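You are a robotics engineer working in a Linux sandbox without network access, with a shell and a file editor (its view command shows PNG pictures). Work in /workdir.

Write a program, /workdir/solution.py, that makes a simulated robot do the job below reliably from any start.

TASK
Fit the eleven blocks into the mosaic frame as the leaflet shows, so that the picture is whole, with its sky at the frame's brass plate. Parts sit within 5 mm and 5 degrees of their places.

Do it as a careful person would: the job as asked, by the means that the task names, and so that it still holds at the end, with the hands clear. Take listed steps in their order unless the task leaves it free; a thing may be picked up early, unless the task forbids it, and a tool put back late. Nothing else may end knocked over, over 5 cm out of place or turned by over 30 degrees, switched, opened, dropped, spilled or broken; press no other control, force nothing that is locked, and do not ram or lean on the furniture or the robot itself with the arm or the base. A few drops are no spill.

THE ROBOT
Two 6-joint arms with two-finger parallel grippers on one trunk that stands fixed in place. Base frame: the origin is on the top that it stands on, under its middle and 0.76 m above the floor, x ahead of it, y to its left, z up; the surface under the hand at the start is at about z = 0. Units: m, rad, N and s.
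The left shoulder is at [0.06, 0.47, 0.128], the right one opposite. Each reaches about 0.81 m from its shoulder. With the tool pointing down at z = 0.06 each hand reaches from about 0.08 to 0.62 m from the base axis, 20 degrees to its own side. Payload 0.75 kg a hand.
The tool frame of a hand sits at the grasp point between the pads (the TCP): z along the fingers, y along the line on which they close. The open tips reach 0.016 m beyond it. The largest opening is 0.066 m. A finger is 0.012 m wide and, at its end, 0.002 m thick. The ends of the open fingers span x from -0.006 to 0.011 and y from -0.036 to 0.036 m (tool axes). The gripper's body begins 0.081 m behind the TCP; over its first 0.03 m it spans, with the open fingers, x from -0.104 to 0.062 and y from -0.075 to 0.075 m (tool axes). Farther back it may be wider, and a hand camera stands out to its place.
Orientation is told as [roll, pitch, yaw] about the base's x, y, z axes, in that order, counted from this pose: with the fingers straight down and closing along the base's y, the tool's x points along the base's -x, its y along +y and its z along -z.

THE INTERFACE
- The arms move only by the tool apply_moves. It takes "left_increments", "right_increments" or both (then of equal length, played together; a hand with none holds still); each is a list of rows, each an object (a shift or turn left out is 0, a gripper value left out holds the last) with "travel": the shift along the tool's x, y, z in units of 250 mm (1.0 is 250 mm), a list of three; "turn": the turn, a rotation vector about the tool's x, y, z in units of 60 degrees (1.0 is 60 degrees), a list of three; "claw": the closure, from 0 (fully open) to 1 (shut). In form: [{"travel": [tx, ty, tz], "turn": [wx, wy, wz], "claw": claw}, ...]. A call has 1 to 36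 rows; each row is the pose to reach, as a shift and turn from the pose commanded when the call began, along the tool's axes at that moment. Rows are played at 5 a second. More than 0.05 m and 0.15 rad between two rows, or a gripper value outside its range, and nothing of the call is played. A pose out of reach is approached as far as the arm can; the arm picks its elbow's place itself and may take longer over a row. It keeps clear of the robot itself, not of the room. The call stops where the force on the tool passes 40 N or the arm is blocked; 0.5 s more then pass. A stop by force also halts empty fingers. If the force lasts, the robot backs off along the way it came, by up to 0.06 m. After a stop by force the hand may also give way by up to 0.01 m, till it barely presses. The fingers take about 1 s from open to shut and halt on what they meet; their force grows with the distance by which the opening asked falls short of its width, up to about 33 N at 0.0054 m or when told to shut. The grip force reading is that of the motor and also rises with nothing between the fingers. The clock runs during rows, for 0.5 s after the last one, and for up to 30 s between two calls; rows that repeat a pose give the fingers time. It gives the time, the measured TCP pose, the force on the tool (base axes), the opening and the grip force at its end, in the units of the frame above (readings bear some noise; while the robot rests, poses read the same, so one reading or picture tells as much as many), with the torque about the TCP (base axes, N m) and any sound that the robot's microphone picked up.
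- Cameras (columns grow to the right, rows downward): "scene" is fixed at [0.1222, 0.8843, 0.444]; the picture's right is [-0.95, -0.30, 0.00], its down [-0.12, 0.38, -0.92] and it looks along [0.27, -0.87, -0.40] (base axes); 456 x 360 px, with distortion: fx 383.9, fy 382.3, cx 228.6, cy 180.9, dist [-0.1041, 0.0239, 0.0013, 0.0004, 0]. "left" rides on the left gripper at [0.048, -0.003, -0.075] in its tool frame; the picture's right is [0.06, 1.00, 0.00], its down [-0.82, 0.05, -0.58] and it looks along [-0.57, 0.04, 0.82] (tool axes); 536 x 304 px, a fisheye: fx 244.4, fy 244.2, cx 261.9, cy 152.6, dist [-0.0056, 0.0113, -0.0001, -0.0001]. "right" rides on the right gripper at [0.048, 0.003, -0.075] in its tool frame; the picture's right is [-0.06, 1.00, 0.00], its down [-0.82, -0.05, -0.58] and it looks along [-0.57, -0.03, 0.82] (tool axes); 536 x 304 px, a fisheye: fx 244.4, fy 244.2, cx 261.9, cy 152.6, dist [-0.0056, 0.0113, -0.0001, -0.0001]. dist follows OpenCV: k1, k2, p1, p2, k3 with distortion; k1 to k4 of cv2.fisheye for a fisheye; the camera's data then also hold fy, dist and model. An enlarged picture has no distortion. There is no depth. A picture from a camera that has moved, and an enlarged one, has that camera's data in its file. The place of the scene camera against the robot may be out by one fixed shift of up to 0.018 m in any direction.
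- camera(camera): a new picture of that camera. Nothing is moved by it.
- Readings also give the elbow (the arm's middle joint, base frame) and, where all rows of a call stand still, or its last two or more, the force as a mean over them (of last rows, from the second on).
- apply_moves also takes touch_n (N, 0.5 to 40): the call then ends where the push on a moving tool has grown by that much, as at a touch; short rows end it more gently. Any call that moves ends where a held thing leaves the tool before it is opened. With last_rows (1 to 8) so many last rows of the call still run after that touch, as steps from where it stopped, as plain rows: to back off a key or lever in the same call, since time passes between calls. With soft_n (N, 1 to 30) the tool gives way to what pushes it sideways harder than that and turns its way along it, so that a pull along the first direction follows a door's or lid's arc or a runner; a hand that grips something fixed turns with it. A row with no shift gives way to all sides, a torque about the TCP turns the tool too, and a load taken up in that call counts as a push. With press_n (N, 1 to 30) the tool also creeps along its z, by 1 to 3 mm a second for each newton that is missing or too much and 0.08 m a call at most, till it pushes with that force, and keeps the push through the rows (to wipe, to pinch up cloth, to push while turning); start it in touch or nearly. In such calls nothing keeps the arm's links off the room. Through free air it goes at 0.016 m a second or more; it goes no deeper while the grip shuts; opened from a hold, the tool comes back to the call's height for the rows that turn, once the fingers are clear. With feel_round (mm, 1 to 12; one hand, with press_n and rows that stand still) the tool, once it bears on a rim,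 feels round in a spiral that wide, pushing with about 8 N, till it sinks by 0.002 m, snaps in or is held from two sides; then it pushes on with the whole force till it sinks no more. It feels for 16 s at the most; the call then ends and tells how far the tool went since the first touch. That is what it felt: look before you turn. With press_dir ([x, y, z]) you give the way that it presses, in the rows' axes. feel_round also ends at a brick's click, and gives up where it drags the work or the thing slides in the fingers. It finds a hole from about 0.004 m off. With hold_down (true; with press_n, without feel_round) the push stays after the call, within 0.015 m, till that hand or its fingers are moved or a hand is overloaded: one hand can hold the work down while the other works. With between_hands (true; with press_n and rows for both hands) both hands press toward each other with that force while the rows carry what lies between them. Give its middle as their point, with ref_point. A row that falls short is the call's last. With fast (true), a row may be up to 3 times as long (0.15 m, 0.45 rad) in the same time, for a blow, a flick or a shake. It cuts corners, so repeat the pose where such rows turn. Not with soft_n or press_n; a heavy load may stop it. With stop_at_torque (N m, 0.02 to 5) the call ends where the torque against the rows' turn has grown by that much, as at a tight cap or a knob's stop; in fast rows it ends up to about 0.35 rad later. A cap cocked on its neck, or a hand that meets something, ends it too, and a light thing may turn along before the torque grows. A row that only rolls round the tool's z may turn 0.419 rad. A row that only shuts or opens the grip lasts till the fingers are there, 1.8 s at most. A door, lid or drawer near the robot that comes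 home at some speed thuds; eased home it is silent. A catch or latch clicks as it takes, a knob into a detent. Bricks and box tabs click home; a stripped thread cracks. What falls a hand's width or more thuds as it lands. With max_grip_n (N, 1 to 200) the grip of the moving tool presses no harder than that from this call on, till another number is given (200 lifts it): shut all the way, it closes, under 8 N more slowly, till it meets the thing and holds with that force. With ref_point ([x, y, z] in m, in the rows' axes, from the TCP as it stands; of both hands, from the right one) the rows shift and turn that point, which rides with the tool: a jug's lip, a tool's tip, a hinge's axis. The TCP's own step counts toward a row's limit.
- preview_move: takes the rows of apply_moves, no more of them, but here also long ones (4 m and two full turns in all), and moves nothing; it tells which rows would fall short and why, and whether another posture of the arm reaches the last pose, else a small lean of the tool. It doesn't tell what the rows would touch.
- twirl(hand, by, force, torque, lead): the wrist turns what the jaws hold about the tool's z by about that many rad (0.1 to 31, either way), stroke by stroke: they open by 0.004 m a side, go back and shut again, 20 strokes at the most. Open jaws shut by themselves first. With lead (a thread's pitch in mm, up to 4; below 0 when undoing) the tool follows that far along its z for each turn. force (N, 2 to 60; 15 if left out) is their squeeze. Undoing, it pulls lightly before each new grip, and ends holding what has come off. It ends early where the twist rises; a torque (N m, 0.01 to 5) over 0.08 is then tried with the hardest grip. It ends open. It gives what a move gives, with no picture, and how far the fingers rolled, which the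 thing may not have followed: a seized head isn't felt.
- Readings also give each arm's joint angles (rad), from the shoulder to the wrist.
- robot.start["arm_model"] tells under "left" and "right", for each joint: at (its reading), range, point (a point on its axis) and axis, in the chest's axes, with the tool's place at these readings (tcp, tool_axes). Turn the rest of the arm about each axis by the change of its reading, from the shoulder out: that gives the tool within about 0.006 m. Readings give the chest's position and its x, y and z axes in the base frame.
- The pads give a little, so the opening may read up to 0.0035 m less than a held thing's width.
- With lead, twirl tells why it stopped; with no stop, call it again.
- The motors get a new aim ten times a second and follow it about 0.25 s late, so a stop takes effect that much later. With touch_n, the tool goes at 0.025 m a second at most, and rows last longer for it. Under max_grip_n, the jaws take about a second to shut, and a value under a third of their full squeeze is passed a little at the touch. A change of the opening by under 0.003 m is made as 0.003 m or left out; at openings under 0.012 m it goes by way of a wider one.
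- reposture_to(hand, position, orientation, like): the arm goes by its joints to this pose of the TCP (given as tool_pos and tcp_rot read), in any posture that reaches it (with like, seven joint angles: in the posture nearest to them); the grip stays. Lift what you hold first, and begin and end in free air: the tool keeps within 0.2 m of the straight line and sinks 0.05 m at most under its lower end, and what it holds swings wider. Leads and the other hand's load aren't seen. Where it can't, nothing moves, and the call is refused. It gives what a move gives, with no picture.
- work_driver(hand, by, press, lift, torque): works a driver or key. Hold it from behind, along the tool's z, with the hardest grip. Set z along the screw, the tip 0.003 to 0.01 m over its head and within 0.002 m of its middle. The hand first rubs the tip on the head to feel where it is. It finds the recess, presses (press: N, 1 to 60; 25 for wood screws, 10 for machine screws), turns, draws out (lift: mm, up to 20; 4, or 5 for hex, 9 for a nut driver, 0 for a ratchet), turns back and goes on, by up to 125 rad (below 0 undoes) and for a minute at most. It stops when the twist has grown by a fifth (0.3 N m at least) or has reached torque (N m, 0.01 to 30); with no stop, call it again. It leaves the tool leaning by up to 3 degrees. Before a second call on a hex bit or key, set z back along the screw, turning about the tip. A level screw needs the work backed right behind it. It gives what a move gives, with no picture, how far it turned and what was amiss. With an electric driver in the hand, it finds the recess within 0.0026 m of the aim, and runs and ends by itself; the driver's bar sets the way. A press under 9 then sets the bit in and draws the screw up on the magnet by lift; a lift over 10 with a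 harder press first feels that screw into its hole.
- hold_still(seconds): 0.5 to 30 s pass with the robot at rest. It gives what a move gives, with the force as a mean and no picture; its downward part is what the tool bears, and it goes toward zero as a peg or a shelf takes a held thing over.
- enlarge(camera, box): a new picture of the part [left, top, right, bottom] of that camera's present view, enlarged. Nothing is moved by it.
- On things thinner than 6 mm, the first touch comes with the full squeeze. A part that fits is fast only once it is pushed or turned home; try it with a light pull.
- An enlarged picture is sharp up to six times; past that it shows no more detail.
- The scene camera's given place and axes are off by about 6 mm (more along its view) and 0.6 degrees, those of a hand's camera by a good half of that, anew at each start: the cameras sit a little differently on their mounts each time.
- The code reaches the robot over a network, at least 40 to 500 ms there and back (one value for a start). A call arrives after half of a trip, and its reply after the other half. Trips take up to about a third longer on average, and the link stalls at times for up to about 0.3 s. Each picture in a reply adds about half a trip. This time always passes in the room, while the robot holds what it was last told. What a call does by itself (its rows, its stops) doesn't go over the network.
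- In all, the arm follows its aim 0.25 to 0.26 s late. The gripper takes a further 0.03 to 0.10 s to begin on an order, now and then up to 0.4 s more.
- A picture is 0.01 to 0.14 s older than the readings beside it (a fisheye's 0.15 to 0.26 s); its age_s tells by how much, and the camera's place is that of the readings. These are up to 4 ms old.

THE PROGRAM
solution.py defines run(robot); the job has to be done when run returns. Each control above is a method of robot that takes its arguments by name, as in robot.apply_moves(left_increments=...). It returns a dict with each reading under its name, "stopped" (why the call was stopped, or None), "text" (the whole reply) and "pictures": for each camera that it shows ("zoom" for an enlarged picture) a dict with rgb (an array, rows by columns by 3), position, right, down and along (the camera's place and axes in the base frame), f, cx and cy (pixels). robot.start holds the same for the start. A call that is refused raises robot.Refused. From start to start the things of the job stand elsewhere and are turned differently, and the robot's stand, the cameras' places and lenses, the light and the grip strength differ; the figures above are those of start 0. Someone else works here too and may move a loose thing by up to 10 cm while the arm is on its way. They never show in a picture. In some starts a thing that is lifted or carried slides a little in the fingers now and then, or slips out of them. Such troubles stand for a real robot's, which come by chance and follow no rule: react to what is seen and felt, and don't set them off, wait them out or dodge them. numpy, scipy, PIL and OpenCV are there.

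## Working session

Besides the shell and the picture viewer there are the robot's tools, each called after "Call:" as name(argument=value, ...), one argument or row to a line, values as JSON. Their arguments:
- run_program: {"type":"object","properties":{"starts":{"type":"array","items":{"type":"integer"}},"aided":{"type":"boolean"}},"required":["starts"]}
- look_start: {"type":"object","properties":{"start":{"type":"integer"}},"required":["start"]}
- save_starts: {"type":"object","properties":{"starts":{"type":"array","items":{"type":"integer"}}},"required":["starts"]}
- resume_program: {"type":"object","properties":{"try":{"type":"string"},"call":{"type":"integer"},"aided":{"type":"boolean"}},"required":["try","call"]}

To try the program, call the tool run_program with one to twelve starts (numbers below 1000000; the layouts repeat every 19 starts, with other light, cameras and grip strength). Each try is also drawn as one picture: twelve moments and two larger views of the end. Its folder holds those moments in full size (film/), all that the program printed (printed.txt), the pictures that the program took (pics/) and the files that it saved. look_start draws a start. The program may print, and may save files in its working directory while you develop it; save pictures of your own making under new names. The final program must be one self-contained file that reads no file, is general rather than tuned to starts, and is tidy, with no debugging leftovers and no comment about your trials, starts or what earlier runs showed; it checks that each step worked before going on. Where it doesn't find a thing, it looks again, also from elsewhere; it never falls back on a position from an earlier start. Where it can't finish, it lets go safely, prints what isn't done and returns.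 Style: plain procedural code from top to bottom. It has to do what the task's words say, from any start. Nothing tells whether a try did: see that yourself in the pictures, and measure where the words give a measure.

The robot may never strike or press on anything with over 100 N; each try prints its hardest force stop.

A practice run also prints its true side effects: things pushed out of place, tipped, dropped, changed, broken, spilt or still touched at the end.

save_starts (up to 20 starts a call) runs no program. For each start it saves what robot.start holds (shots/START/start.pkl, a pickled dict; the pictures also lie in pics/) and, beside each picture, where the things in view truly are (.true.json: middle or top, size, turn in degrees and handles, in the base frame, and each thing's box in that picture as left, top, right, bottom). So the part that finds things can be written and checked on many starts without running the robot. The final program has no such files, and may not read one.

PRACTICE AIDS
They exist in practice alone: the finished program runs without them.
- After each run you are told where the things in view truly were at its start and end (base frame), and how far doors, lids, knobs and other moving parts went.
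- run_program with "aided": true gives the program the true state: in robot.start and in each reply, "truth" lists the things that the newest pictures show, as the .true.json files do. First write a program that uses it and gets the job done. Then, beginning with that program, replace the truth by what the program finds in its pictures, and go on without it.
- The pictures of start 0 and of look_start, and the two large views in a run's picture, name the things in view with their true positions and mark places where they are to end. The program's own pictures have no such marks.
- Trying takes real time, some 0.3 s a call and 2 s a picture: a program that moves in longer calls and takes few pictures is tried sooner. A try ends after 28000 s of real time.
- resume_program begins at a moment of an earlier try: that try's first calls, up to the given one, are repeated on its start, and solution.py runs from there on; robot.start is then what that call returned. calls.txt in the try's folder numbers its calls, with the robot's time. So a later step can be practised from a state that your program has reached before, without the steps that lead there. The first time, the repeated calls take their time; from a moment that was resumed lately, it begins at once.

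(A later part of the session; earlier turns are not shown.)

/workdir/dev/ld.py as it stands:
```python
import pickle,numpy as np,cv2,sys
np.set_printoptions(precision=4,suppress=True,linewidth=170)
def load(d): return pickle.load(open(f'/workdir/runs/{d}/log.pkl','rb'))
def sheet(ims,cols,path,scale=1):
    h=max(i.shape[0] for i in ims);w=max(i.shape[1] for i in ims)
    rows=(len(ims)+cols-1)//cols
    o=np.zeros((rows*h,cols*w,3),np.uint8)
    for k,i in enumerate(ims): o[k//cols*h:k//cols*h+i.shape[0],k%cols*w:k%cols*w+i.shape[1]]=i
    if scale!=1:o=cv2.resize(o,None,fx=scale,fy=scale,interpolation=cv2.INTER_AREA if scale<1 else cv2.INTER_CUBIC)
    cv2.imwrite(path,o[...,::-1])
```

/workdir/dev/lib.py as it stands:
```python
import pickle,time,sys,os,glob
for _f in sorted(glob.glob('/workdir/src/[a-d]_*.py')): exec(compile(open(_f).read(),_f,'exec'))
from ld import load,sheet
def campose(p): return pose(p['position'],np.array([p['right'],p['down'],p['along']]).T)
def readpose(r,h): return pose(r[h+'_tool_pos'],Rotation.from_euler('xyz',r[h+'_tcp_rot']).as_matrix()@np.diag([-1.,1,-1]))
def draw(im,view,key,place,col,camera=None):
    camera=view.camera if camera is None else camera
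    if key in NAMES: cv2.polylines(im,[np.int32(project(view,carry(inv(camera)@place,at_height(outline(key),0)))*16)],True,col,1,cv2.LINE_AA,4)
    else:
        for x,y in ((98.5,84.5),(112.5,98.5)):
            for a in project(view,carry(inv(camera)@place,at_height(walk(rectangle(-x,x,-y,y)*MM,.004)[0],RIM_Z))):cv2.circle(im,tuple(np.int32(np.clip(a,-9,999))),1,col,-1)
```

View /workdir/v/a.png

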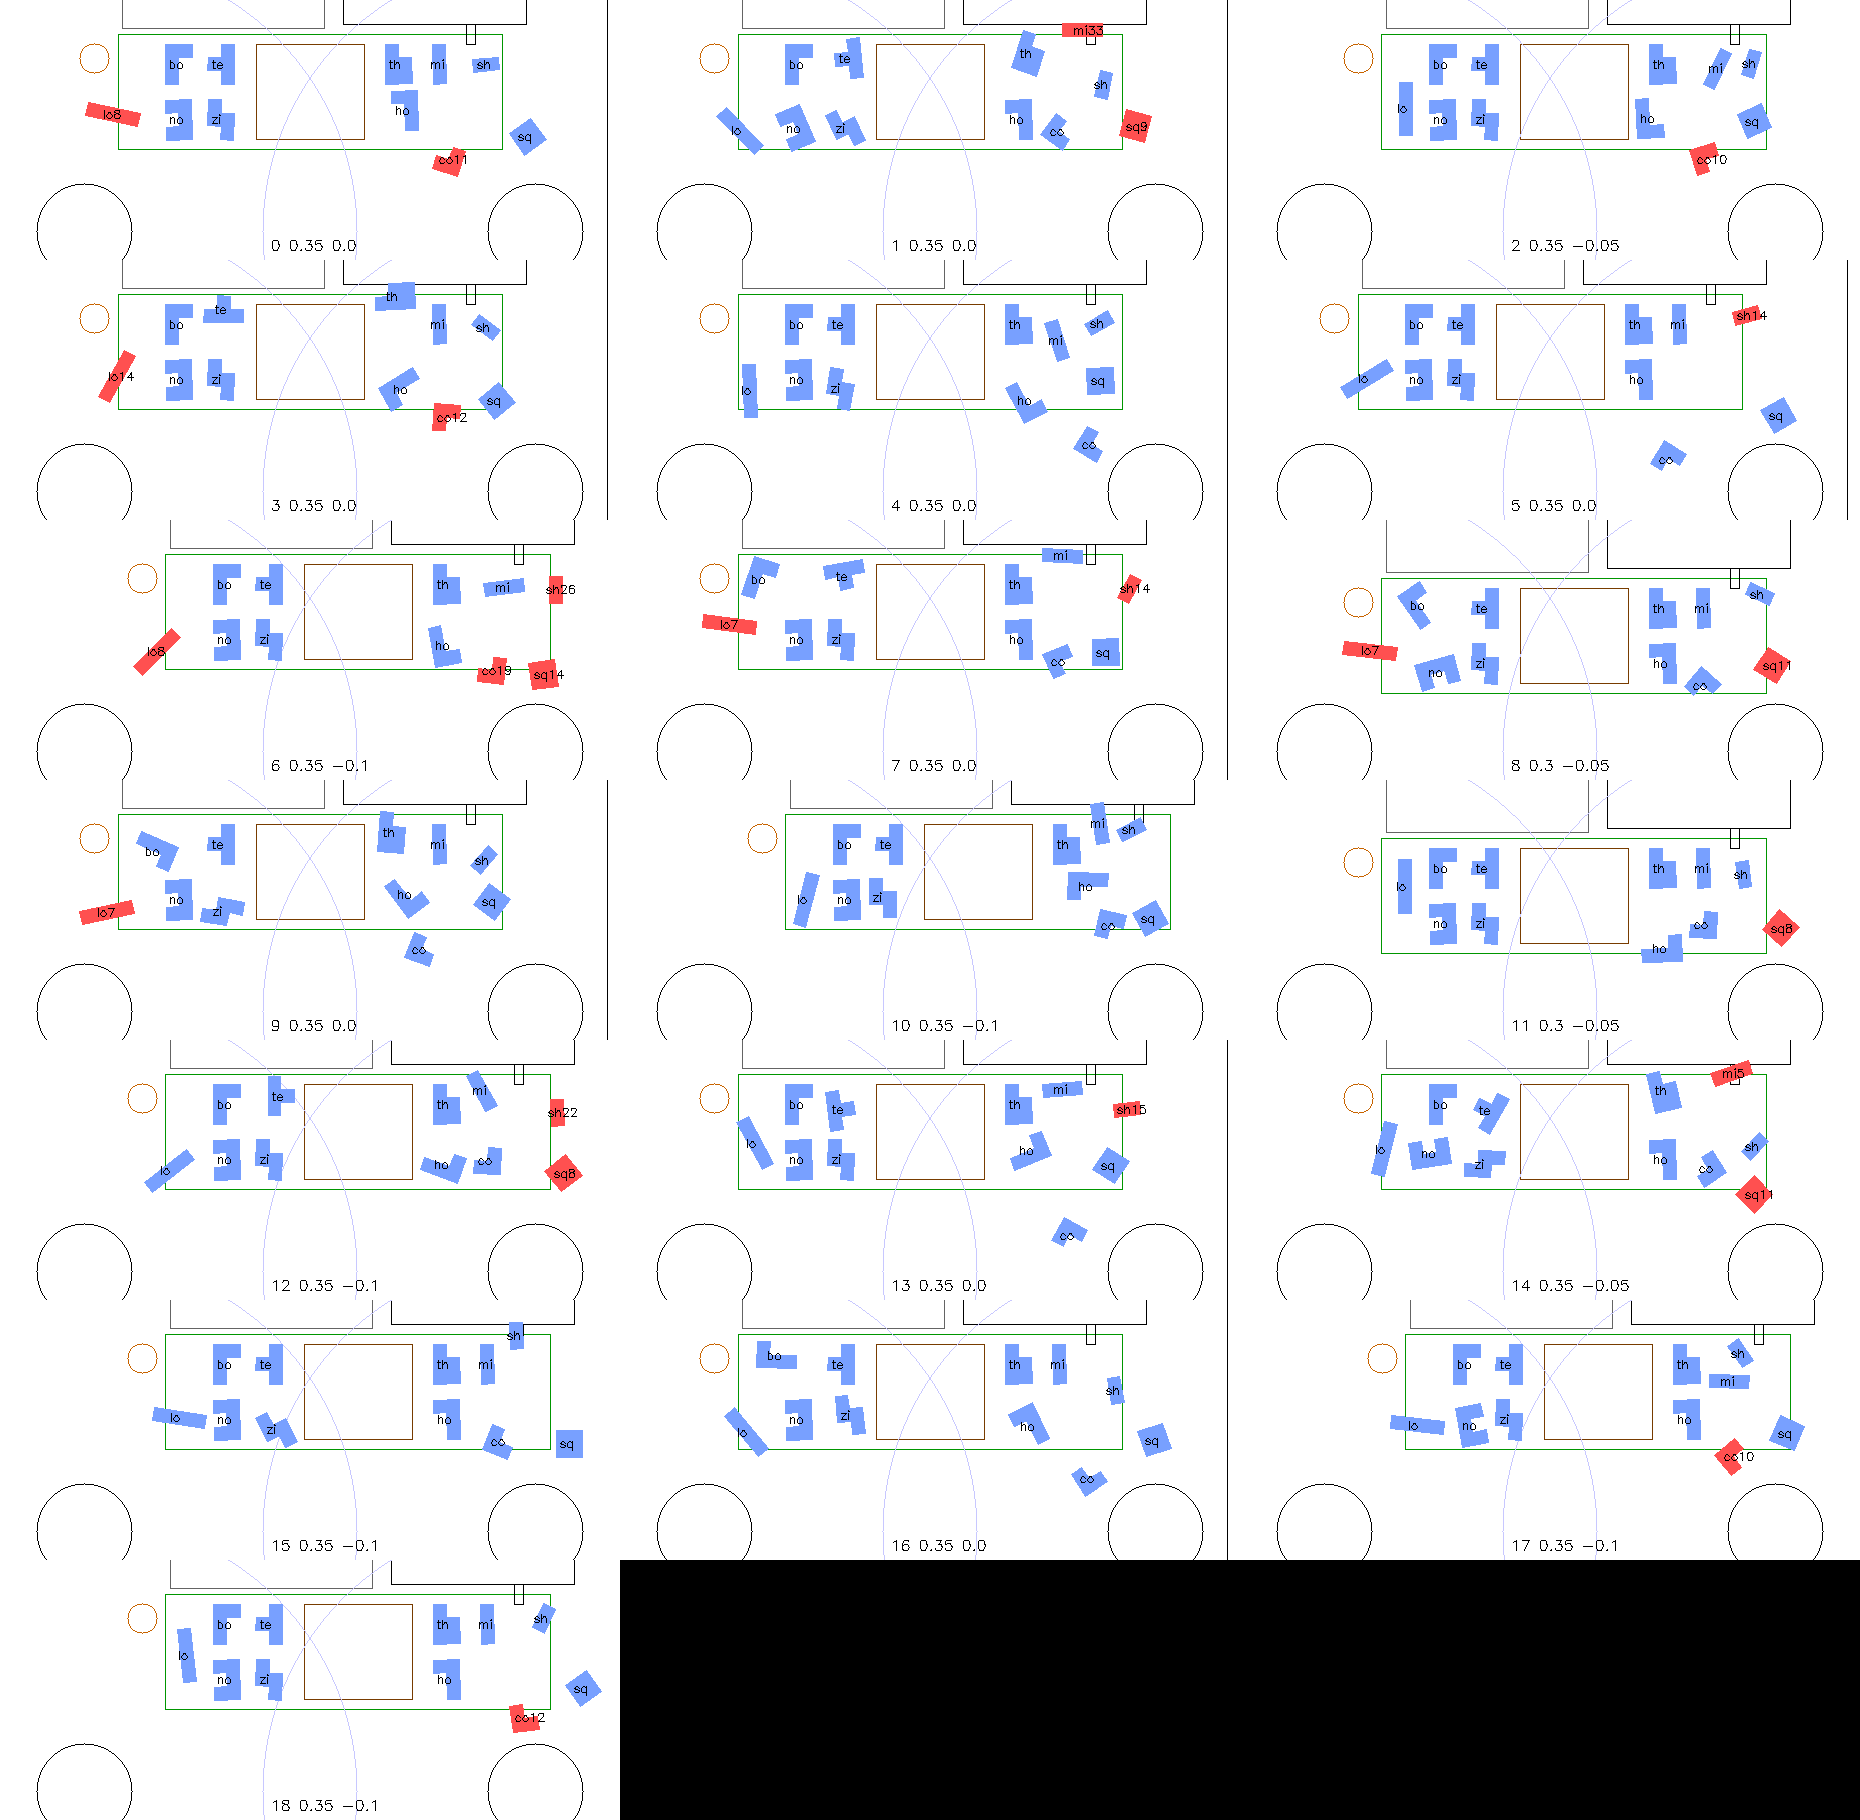

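```bash
cd /workdir/dev; cat an4.py; cat kin1.py; cat collect4.py; python -c "
import pickle
s=pickle.load(open('/workdir/shots/0/start.pkl','rb'))
import pprint; pprint.pprint(s['arm_model'],width=200)
print(s.keys())
"
```

```text
from boot1 import *
import glob,os
rows=[]
for d in sorted(glob.glob('../runs/00[5-9]_*')):
    L=load(os.path.basename(d));S=L[0]['r'];prev={}
    for e in L:
        if e['tag'] in('zoom','start','hold') or 'hand' not in e:continue
        h=e['hand'];m=S['arm_model'][h];r=e['r'];q0=r[h+'_joint angles']
        qc=ik(m,e['cmd'][h],q0);qr=ik(m,read(r,h),q0)
        if h in prev and np.abs(qc-qr).max()<.1 and abs(q0[6])<3:
            T=read(r,h);rad=np.hypot(T[0,3]-.06,abs(T[1,3])-.47)
            rows.append(np.r_[(qr-qc)[IDX]*1000,(qc-prev[h][0])[IDX]*1000,(qr-prev[h][1])[IDX]*1000,rad,len(os.path.basename(d))*0+int(d.split('_')[0][-3:])*100+int(d.split('start')[1])+(.5 if h=='right' else 0)])
        prev[h]=(qc,qr)
R=np.array(rows);print(len(R));ims=[]
for j in range(6):
    im=np.full((400,600,3),255,np.uint8)
    for y in range(-30,50,10):cv2.line(im,(0,250-y*5),(600,250-y*5),(220,220,220) if y else (0,0,0),1)
    for r in R:
        mv=r[12+j]
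        if abs(mv)<4:continue
        big=abs(mv)>40
        cv2.circle(im,(int((r[18]-.15)*1300+np.random.rand()*10),int(250-r[j]*5)),3 if big else 1,(255,0,0) if mv>0 else (0,0,255),-1)
    cv2.putText(im,f'j{IDX[j]} red=+ ',(10,20),0,.6,(0,0,0));ims.append(im)
sheet(ims,3,'../v/a.png')
for s,i in ((1,5),(1,7),(8,13),(8,15)):
    e=[e for e in load(f'008_start{s}') if e['tag']=='zoom'][i];p=e['r']['pictures']['zoom'];C=campose(p)
    for uv in {(1,5):[(46,280),(25,245),(30,320)],(1,7):[(66,270),(40,225),(50,315)],(8,13):[(492,270),(515,225),(505,310)],(8,15):[(474,255),(505,205),(490,300)]}[s,i]:
        d=C[:3,:3]@[(uv[0]-p['cx'])/p['f'],(uv[1]-p['cy'])/p['f'],1];print(s,i,(C[:3,3]-d*C[2,3]/d[2]).round(3))
from fr import *
P,Ts=pickle.load(open('ba.pkl','rb'));D=pickle.load(open('boot1.pkl','rb'))
f=np.array([112.5,98.35,98.28,84.59,8.9,98.79,84.73,8.,9.14,50.01,87.78,96.,98.09,84.,112.5,98.5])
out=[]
j=0
for s in (0,4,10,11):
    L=load(f'005_start{s}');st=L[0]['r'];c=[t for t in st['truth'] if t['name']=='mosaic frame'][0]['centre']
    for i,e in enumerate(L):
        if e['tag']!='zoom':continue
        p=e['r']['pictures']['zoom'];h=e['hand'];r=[a['r'] for a in L[:i] if 'left_tool_pos' in a['r']][-1]
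        if 'block' in e['name']:
            t=D[j][4];T=Ts[j];j+=1
            if t['tilt']:continue
            W=pose(np.array(t['centre'])+[0,0,0.01],rv([0,0,np.radians(t['yaw'])]))
        elif e['name']=='frame':
            W=pose([c[0],c[1],.020],rv([0,0,-np.pi/2]));T=np.linalg.inv(campose(p))@W
            img=p['rgb'].astype(np.float32);T=track(cv2.GaussianBlur(img,(0,0),1.5),p,T,model(f,T),[40,30,20,12,8])
            for k in range(2):T=track(img,p,T,model(f,T),[6,4,3])
        else:continue
        out.append(dict(s=s,h=h,name=e['name'],T=T,W=W,C=campose(p),R=read(r,h),q=np.array(r[h+'_joint angles']),m=st['arm_model'][h]))
pickle.dump(out,open('kin1.pkl','wb'))
for s in (0,4,10,11):
  for h in ('left','right'):
    O=[o for o in out if o['s']==s and o['h']==h]
    def res(x):
        r=[]
        for o in O:
            F=fk(o['m'],o['q'])[0];dq=np.zeros(7);dq[IDX]=x[:6]
            Tt=fk(o['m'],o['q']+dq)[0]@np.linalg.inv(F)@o['C']@pose(x[6:9],rv(x[9:]))
            E=Tt@o['T'];r.append(np.r_[(E[:3,3]-o['W'][:3,3])*1000,np.degrees(vr(E[:3,:3]@o['W'][:3,:3].T))])
        return np.array(r)
    x=least_squares(lambda x:np.r_[(res(x)*[1,1,1,2,2,2]).ravel(),x/([.04]*6+[.0025]*3+[.006]*3)],np.zeros(12),loss='soft_l1').x
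    print(s,h,(x*1000).round(1));
    for o,a,b in zip(O,res(x*0),res(x)):print('   ',o['name'][:8].ljust(8),a.round(1),b.round(1))
def run(robot):
    s=robot.start
    keep('start',s)
    tr={t['name']:t for t in s['truth']}
    fx,fy=tr['mosaic frame']['centre'][:2]
    for h,sg in (('left',1),('right',-1)): reposture(robot,h,pose([0.28,sg*0.28,0.22],R0))
    def look(h,T,u,v,half,name):
        move(robot,h,[T,T,T,T]);zoom(robot,h,u,v,half,name=name)
    for h,sg in (('right',-1),('left',1)):
        look(h,pose([0.27,fy+sg*0.29,0.22],R0),0,-0.6,0.85,'near')
        look(h,pose([0.32,fy+sg*0.24,0.20],rpy(sg*0.2,-0.4,0)),0,-0.55,0.8,'far')
        look(h,pose([fx-0.06,sg*0.05+fy*.5,0.18],rpy(-sg*0.2,-0.2,0)),0,-0.55,0.8,'frame')
        look(h,pose([fx-0.06,sg*0.05+fy*.5,0.14],rpy(0,0,-sg*1.2)),0,-0.45,0.9,'frame')
        look(h,pose([fx-0.09,sg*0.05+fy*.5,0.14],rpy(0,0,sg*1.2)),0,-0.45,0.9,'frame')
        look(h,pose([0.22,sg*0.12,0.15],rpy(0,0,-sg*2.2)),0,-0.3,1.0,'pole')
        look(h,pose([0.28,fy+sg*0.22,0.12],rpy(0,-0.6,0)),0,-0.2,1.0,'box')
        look(h,pose([0.30,fy+sg*0.22,0.14],rpy(sg*0.4,-0.3,sg*0.9)),0,-0.2,1.0,'box')
        move(robot,h,[pose([0.28,sg*0.28,0.22],R0)])
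    if abs(tr['middling mosaic block']['centre'][0]-0.479)<0.002:
        h='left'
        for o in ([0,0,0],[0,0,.8],[0,0,1.5],[0,0,2.2],[0,0,0],[0,0,-.8],[0,0,-1.5],[0,0,-2.3],[0,0,-3.0]):
            T=pose([0.32,0.36,0.2],rpy(*o));r=move(robot,h,[T,T,T,T]);p=s['pictures']['scene']
            x=(np.linalg.inv(campose(p))@T@[0,0,-0.11,1])[:3];u,v=x[:2]/x[2]*p['f']+[p['cx'],p['cy']]
            keep('zoom',robot.enlarge(camera='scene',box=[int(max(u-110,0)),int(max(v-110,0)),int(u+110),int(v+110)]),hand=h,name='hand',tool=read(r,h))
    pickle.dump(LOG,open('log.pkl','wb'))
{'left': {'at': [0.72449, 0.18623, 0.0, 1.35158, -0.00017, 1.62036, 0.72082],
          'axis': [[0.0, 0.0, -1.0], [0.6628, 0.7488, 0.0], [0.0, 0.0, 0.0], [0.6628, 0.7488, 0.0], [-0.7484, 0.6624, -0.0328], [0.6628, 0.7488, 0.0001], [0.0125, -0.0113, 0.9999]],
          'point': [[0.06, 0.47, -0.048], [0.06, 0.47, 0.0], [0.06, 0.47, 0.0], [0.1454, 0.3944, 0.2838], [0.2951, 0.2619, 0.2904], [0.37, 0.1957, 0.2937], [0.3686, 0.1968, 0.1889]],
          'range': [[-3.05433, 3.05433], [-1.81514, 1.22173], [0.0, 0.0], [0.03491, 3.10669], [-3.05433, 3.05433], [-1.8326, 2.19911], [-3.05433, 3.05433]],
          'slides': [False, False, False, False, False, False, False],
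          'tcp': [0.3675, 0.1979, 0.0939],
          'tool_axes': [[-0.9999, 0.0029, 0.0117], [0.003, 0.9999, 0.0112], [-0.0117, 0.0113, -0.9999]]},
 'right': {'at': [0.89466, 0.21799, 0.0, 1.30847, 0.00105, 1.63066, 0.88785],
           'axis': [[0.0, 0.0, 1.0], [-0.78, 0.6257, 0.0], [0.0, 0.0, 0.0], [-0.78, 0.6257, 0.0], [0.6251, 0.7793, 0.0443], [-0.7801, 0.6257, 0.0011], [-0.0106, -0.0115, -0.9999]],
           'point': [[0.06, -0.47, -0.048], [0.06, -0.47, 0.0], [0.06, -0.47, 0.0], [0.137, -0.374, 0.28], [0.262, -0.2182, 0.2889], [0.3245, -0.1402, 0.2933], [0.3234, -0.1414, 0.1886]],
           'range': [[-3.05433, 3.05433], [-1.81514, 1.22173], [0.0, 0.0], [0.03491, 3.10669], [-3.05433, 3.05433], [-1.8326, 2.19911], [-3.05433, 3.05433]],
           'slides': [False, False, False, False, False, False, False],
           'tcp': [0.3225, -0.1425, 0.0936],
           'tool_axes': [[-0.9999, -0.0062, 0.0098], [-0.0063, 0.9999, -0.0114], [-0.0098, -0.0115, -0.9999]]}}
dict_keys(['stopped', 'text', 't', 'left_tool_pos', 'left_tcp_rot', 'left_wrist_force', 'left_torque', 'left_width', 'left_grip_force', 'left_joint angles', 'left_elbow', 'right_tool_pos', 'right_tcp_rot', 'right_wrist_force', 'right_torque', 'right_width', 'right_grip_force', 'right_joint angles', 'right_elbow', 'chest position', 'chest axes', 'pictures', 'arm_model'])
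```

```bash
cd /workdir/dev; cat > q1.py <<'EOF'
from lib import *
L=load('008_start1');S=L[0]['r']
for e in L[:8]:
    r=e['r'];print(e['tag'],r.get('t'),list(r.get('pictures',{}).keys()), 'truth' in r, len(r.get('truth',[])))
e=[e for e in L if e['tag']=='zoom'][0];i=L.index(e) if False else [k for k,x in enumerate(L) if x is e][0]
p=e['r']['pictures']['zoom'];h=e['hand'];print({k:v for k,v in p.items() if k!='rgb'})
print(inv(readpose(L[i-1]['r'],h))@campose(p));print(inv(readpose(S,h))@campose(S['pictures'][h]))
print(L[i-1]['r']['text'][:1500]); print(e['r']['text'][:600])
print({k:v for k,v in S['pictures'][h].items() if k!='rgb'})
import pickle
for s in range(19):
    S=pickle.load(open(f'../shots/{s}/start.pkl','rb'));print(s,S['left_tool_pos'],S['right_tool_pos'],S['left_tcp_rot'],S['chest position'])
EOF
python q1.py; head -20 ../runs/008_start1/calls.txt | cut -c1-200
```

```text
start 0.0 ['scene', 'right', 'left'] True 16
rep 1.4 [] True 16
rep 2.9 [] True 16
mv 4.4 [] True 16
zoom None ['zoom'] True 16
mv 6.8 [] True 16
zoom None ['zoom'] True 16
mv 9.4 [] True 16
{'position': array([ 0.2252, -0.2846,  0.2906]), 'right': array([ 0.0597,  0.9981, -0.0115]), 'down': array([ 0.8245, -0.0428,  0.5642]), 'along': array([ 0.5627, -0.0432, -0.8255]), 'f': 315.2, 'cx': 268.7, 'cy': 442.0, 'age_s': 0.248}
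[[-0.0599 -0.8165 -0.5742  0.0471]
 [ 0.9982 -0.0491 -0.0342  0.0033]
 [-0.0003 -0.5752  0.818  -0.0745]
 [ 0.      0.      0.      1.    ]]
[[-0.0585 -0.8172 -0.5734  0.047 ]
 [ 0.9983 -0.0481 -0.0333  0.0032]
 [-0.0003 -0.5743  0.8186 -0.0746]
 [ 0.      0.      0.      1.    ]]
t: 4.4
left_tool_pos: [0.2802, 0.2798, 0.2144]
left_tcp_rot: [0.012, 0.014, -0.005]
left_wrist_force: [4.0, -5.3, 2.7]
left_mean force: [5.17, -5.09, 3.27]
left_torque: [0.16, 0.13, 0.0]
left_width: 0.0661
left_grip_force: 0.1
left_joint angles: [0.712, -0.211, 0.0, 1.847, 0.0, 1.524, 0.707]
left_elbow: [0.057, 0.4731, 0.4339]
right_tool_pos: [0.2713, -0.2887, 0.2155]
right_tcp_rot: [-0.011, 0.014, 0.0]
right_wrist_force: [5.4, 4.5, 2.0]
right_mean force: [5.17, 5.24, 2.43]
right_torque: [0.05, -0.02, 0.0]
right_width: 0.0661
right_grip_force: 0.1
right_joint angles: [0.709, -0.253, 0.0, 1.885, 0.0, 1.527, 0.709]
right_elbow: [0.0471, -0.481, 0.433]
right joints allow a turn about the tool's z of: [2.269, -3.665]
chest position: [0.0, 0.0, 0.128]
chest axes: [[1.0, 0.0, 0.0], [0.0, 1.0, 0.0], [0.0, 0.0, 1.0]]
1.29 times; it has an f, cx and cy of its own
{'position': array([ 0.3212, -0.1934,  0.2974]), 'right': array([ 0.0534,  0.9985, -0.0093]), 'down': array([ 0.8231, -0.0388,  0.5665]), 'along': array([ 0.5654, -0.0378, -0.824 ]), 'f': 244.4, 'cx': 261.9, 'cy': 152.6, 'fy': 244.2, 'dist': array([-0.0056,  0.0113, -0.0001, -0.0001]), 'model': 'fisheye', 'age_s': 0.253}
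0 [0.3675, 0.1977, 0.222] [0.3225, -0.1427, 0.2217] [0.01, 0.012, -0.004] [0.0, 0.0, 0.128]
1 [0.3701, 0.1924, 0.2217] [0.3675, -0.197, 0.2224] [0.011, 0.011, -0.004] [0.0, 0.0, 0.128]
2 [0.3425, 0.0832, 0.2469] [0.3012, -0.1841, 0.2462] [0.012, 0.011, -0.005] [0.0001, 0.0, 0.128]
3 [0.3026, 0.1827, 0.2772] [0.3326, -0.1174, 0.2216] [0.012, 0.009, -0.003] [-0.0001, -0.0, 0.1281]
4 [0.323, 0.1408, 0.2218] [0.3256, -0.1341, 0.2467] [0.012, 0.009, -0.005] [-0.0001, -0.0001, 0.1281]
5 [0.3272, 0.1316, 0.2216] [0.3232, -0.1415, 0.2704] [0.012, 0.008, -0.005] [-0.0001, -0.0, 0.1281]
6 [0.3488, 0.048, 0.2208] [0.304, -0.288, 0.318] [0.014, 0.01, -0.007] [0.0001, 0.0001, 0.1279]
7 [0.3149, 0.1591, 0.2224] [0.3254, -0.135, 0.272] [0.012, 0.009, -0.005] [0.0002, -0.0, 0.1281]
8 [0.3276, 0.1305, 0.2501] [0.3102, -0.1687, 0.2528] [0.012, 0.01, -0.005] [0.0, -0.0001, 0.1281]
9 [0.3236, 0.14, 0.222] [0.322, -0.1436, 0.2218] [0.012, 0.009, -0.005] [0.0001, -0.0, 0.1279]
10 [0.343, 0.0786, 0.2208] [0.3934, -0.259, 0.2224] [0.012, 0.01, -0.005] [0.0001, 0.0001, 0.128]
11 [0.3494, 0.047, 0.2205] [0.3681, -0.1956, 0.2222] [0.014, 0.01, -0.005] [0.0, 0.0002, 0.1279]
12 [0.3484, 0.051, 0.2201] [0.2728, -0.2241, 0.32] [0.016, 0.01, -0.005] [-0.0, -0.0001, 0.1281]
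13 [0.3646, 0.203, 0.2223] [0.277, -0.0817, 0.2605] [0.01, 0.01, -0.005] [0.0, -0.0, 0.1278]
14 [0.3407, 0.0906, 0.2208] [0.366, -0.2002, 0.2223] [0.014, 0.01, -0.005] [0.0001, -0.0001, 0.128]
15 [0.3497, 0.0444, 0.2201] [0.3588, -0.2592, 0.2222] [0.016, 0.01, -0.005] [-0.0, -0.0002, 0.128]
16 [0.3145, 0.1608, 0.2443] [0.3332, -0.1162, 0.2211] [0.012, 0.009, -0.005] [0.0001, 0.0, 0.128]
17 [0.3507, 0.0355, 0.2203] [0.3238, -0.2638, 0.2768] [0.014, 0.01, -0.005] [0.0, -0.0001, 0.1282]
18 [0.2878, 0.0155, 0.2207] [0.2841, -0.2106, 0.3107] [0.016, 0.007, -0.007] [-0.0001, -0.0001, 0.128]
1 1.4 s reposture_to
2 2.9 s reposture_to
3 4.4 s apply_moves
4 4.6 s enlarge
5 6.8 s apply_moves
6 7.0 s enlarge
7 9.4 s apply_moves
8 9.6 s enlarge
9 12.8 s apply_moves
10 13.0 s enlarge
11 17.8 s apply_moves
12 18.7 s apply_moves
13 18.9 s enlarge
14 21.0 s apply_moves
15 21.9 s apply_moves
16 22.1 s enlarge
17 23.1 s apply_moves
18 23.3 s enlarge
19 24.3 s apply_moves
20 24.5 s enlarge
```

```bash
cd /workdir/dev; cat > q2.py <<'EOF'
from lib import *
ims=[]
for d in ('008_start1','008_start6'):
    L=load(d)
    Z=[e for e in L if e['tag']=='zoom' and e['hand']=='right']
    ims+=[Z[i]['r']['pictures']['zoom']['rgb'] for i in (0,1,2,7)]
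sheet(ims,4,'../v/a.png',0.9)
EOF
python q2.py
```

```text
(no output)
```

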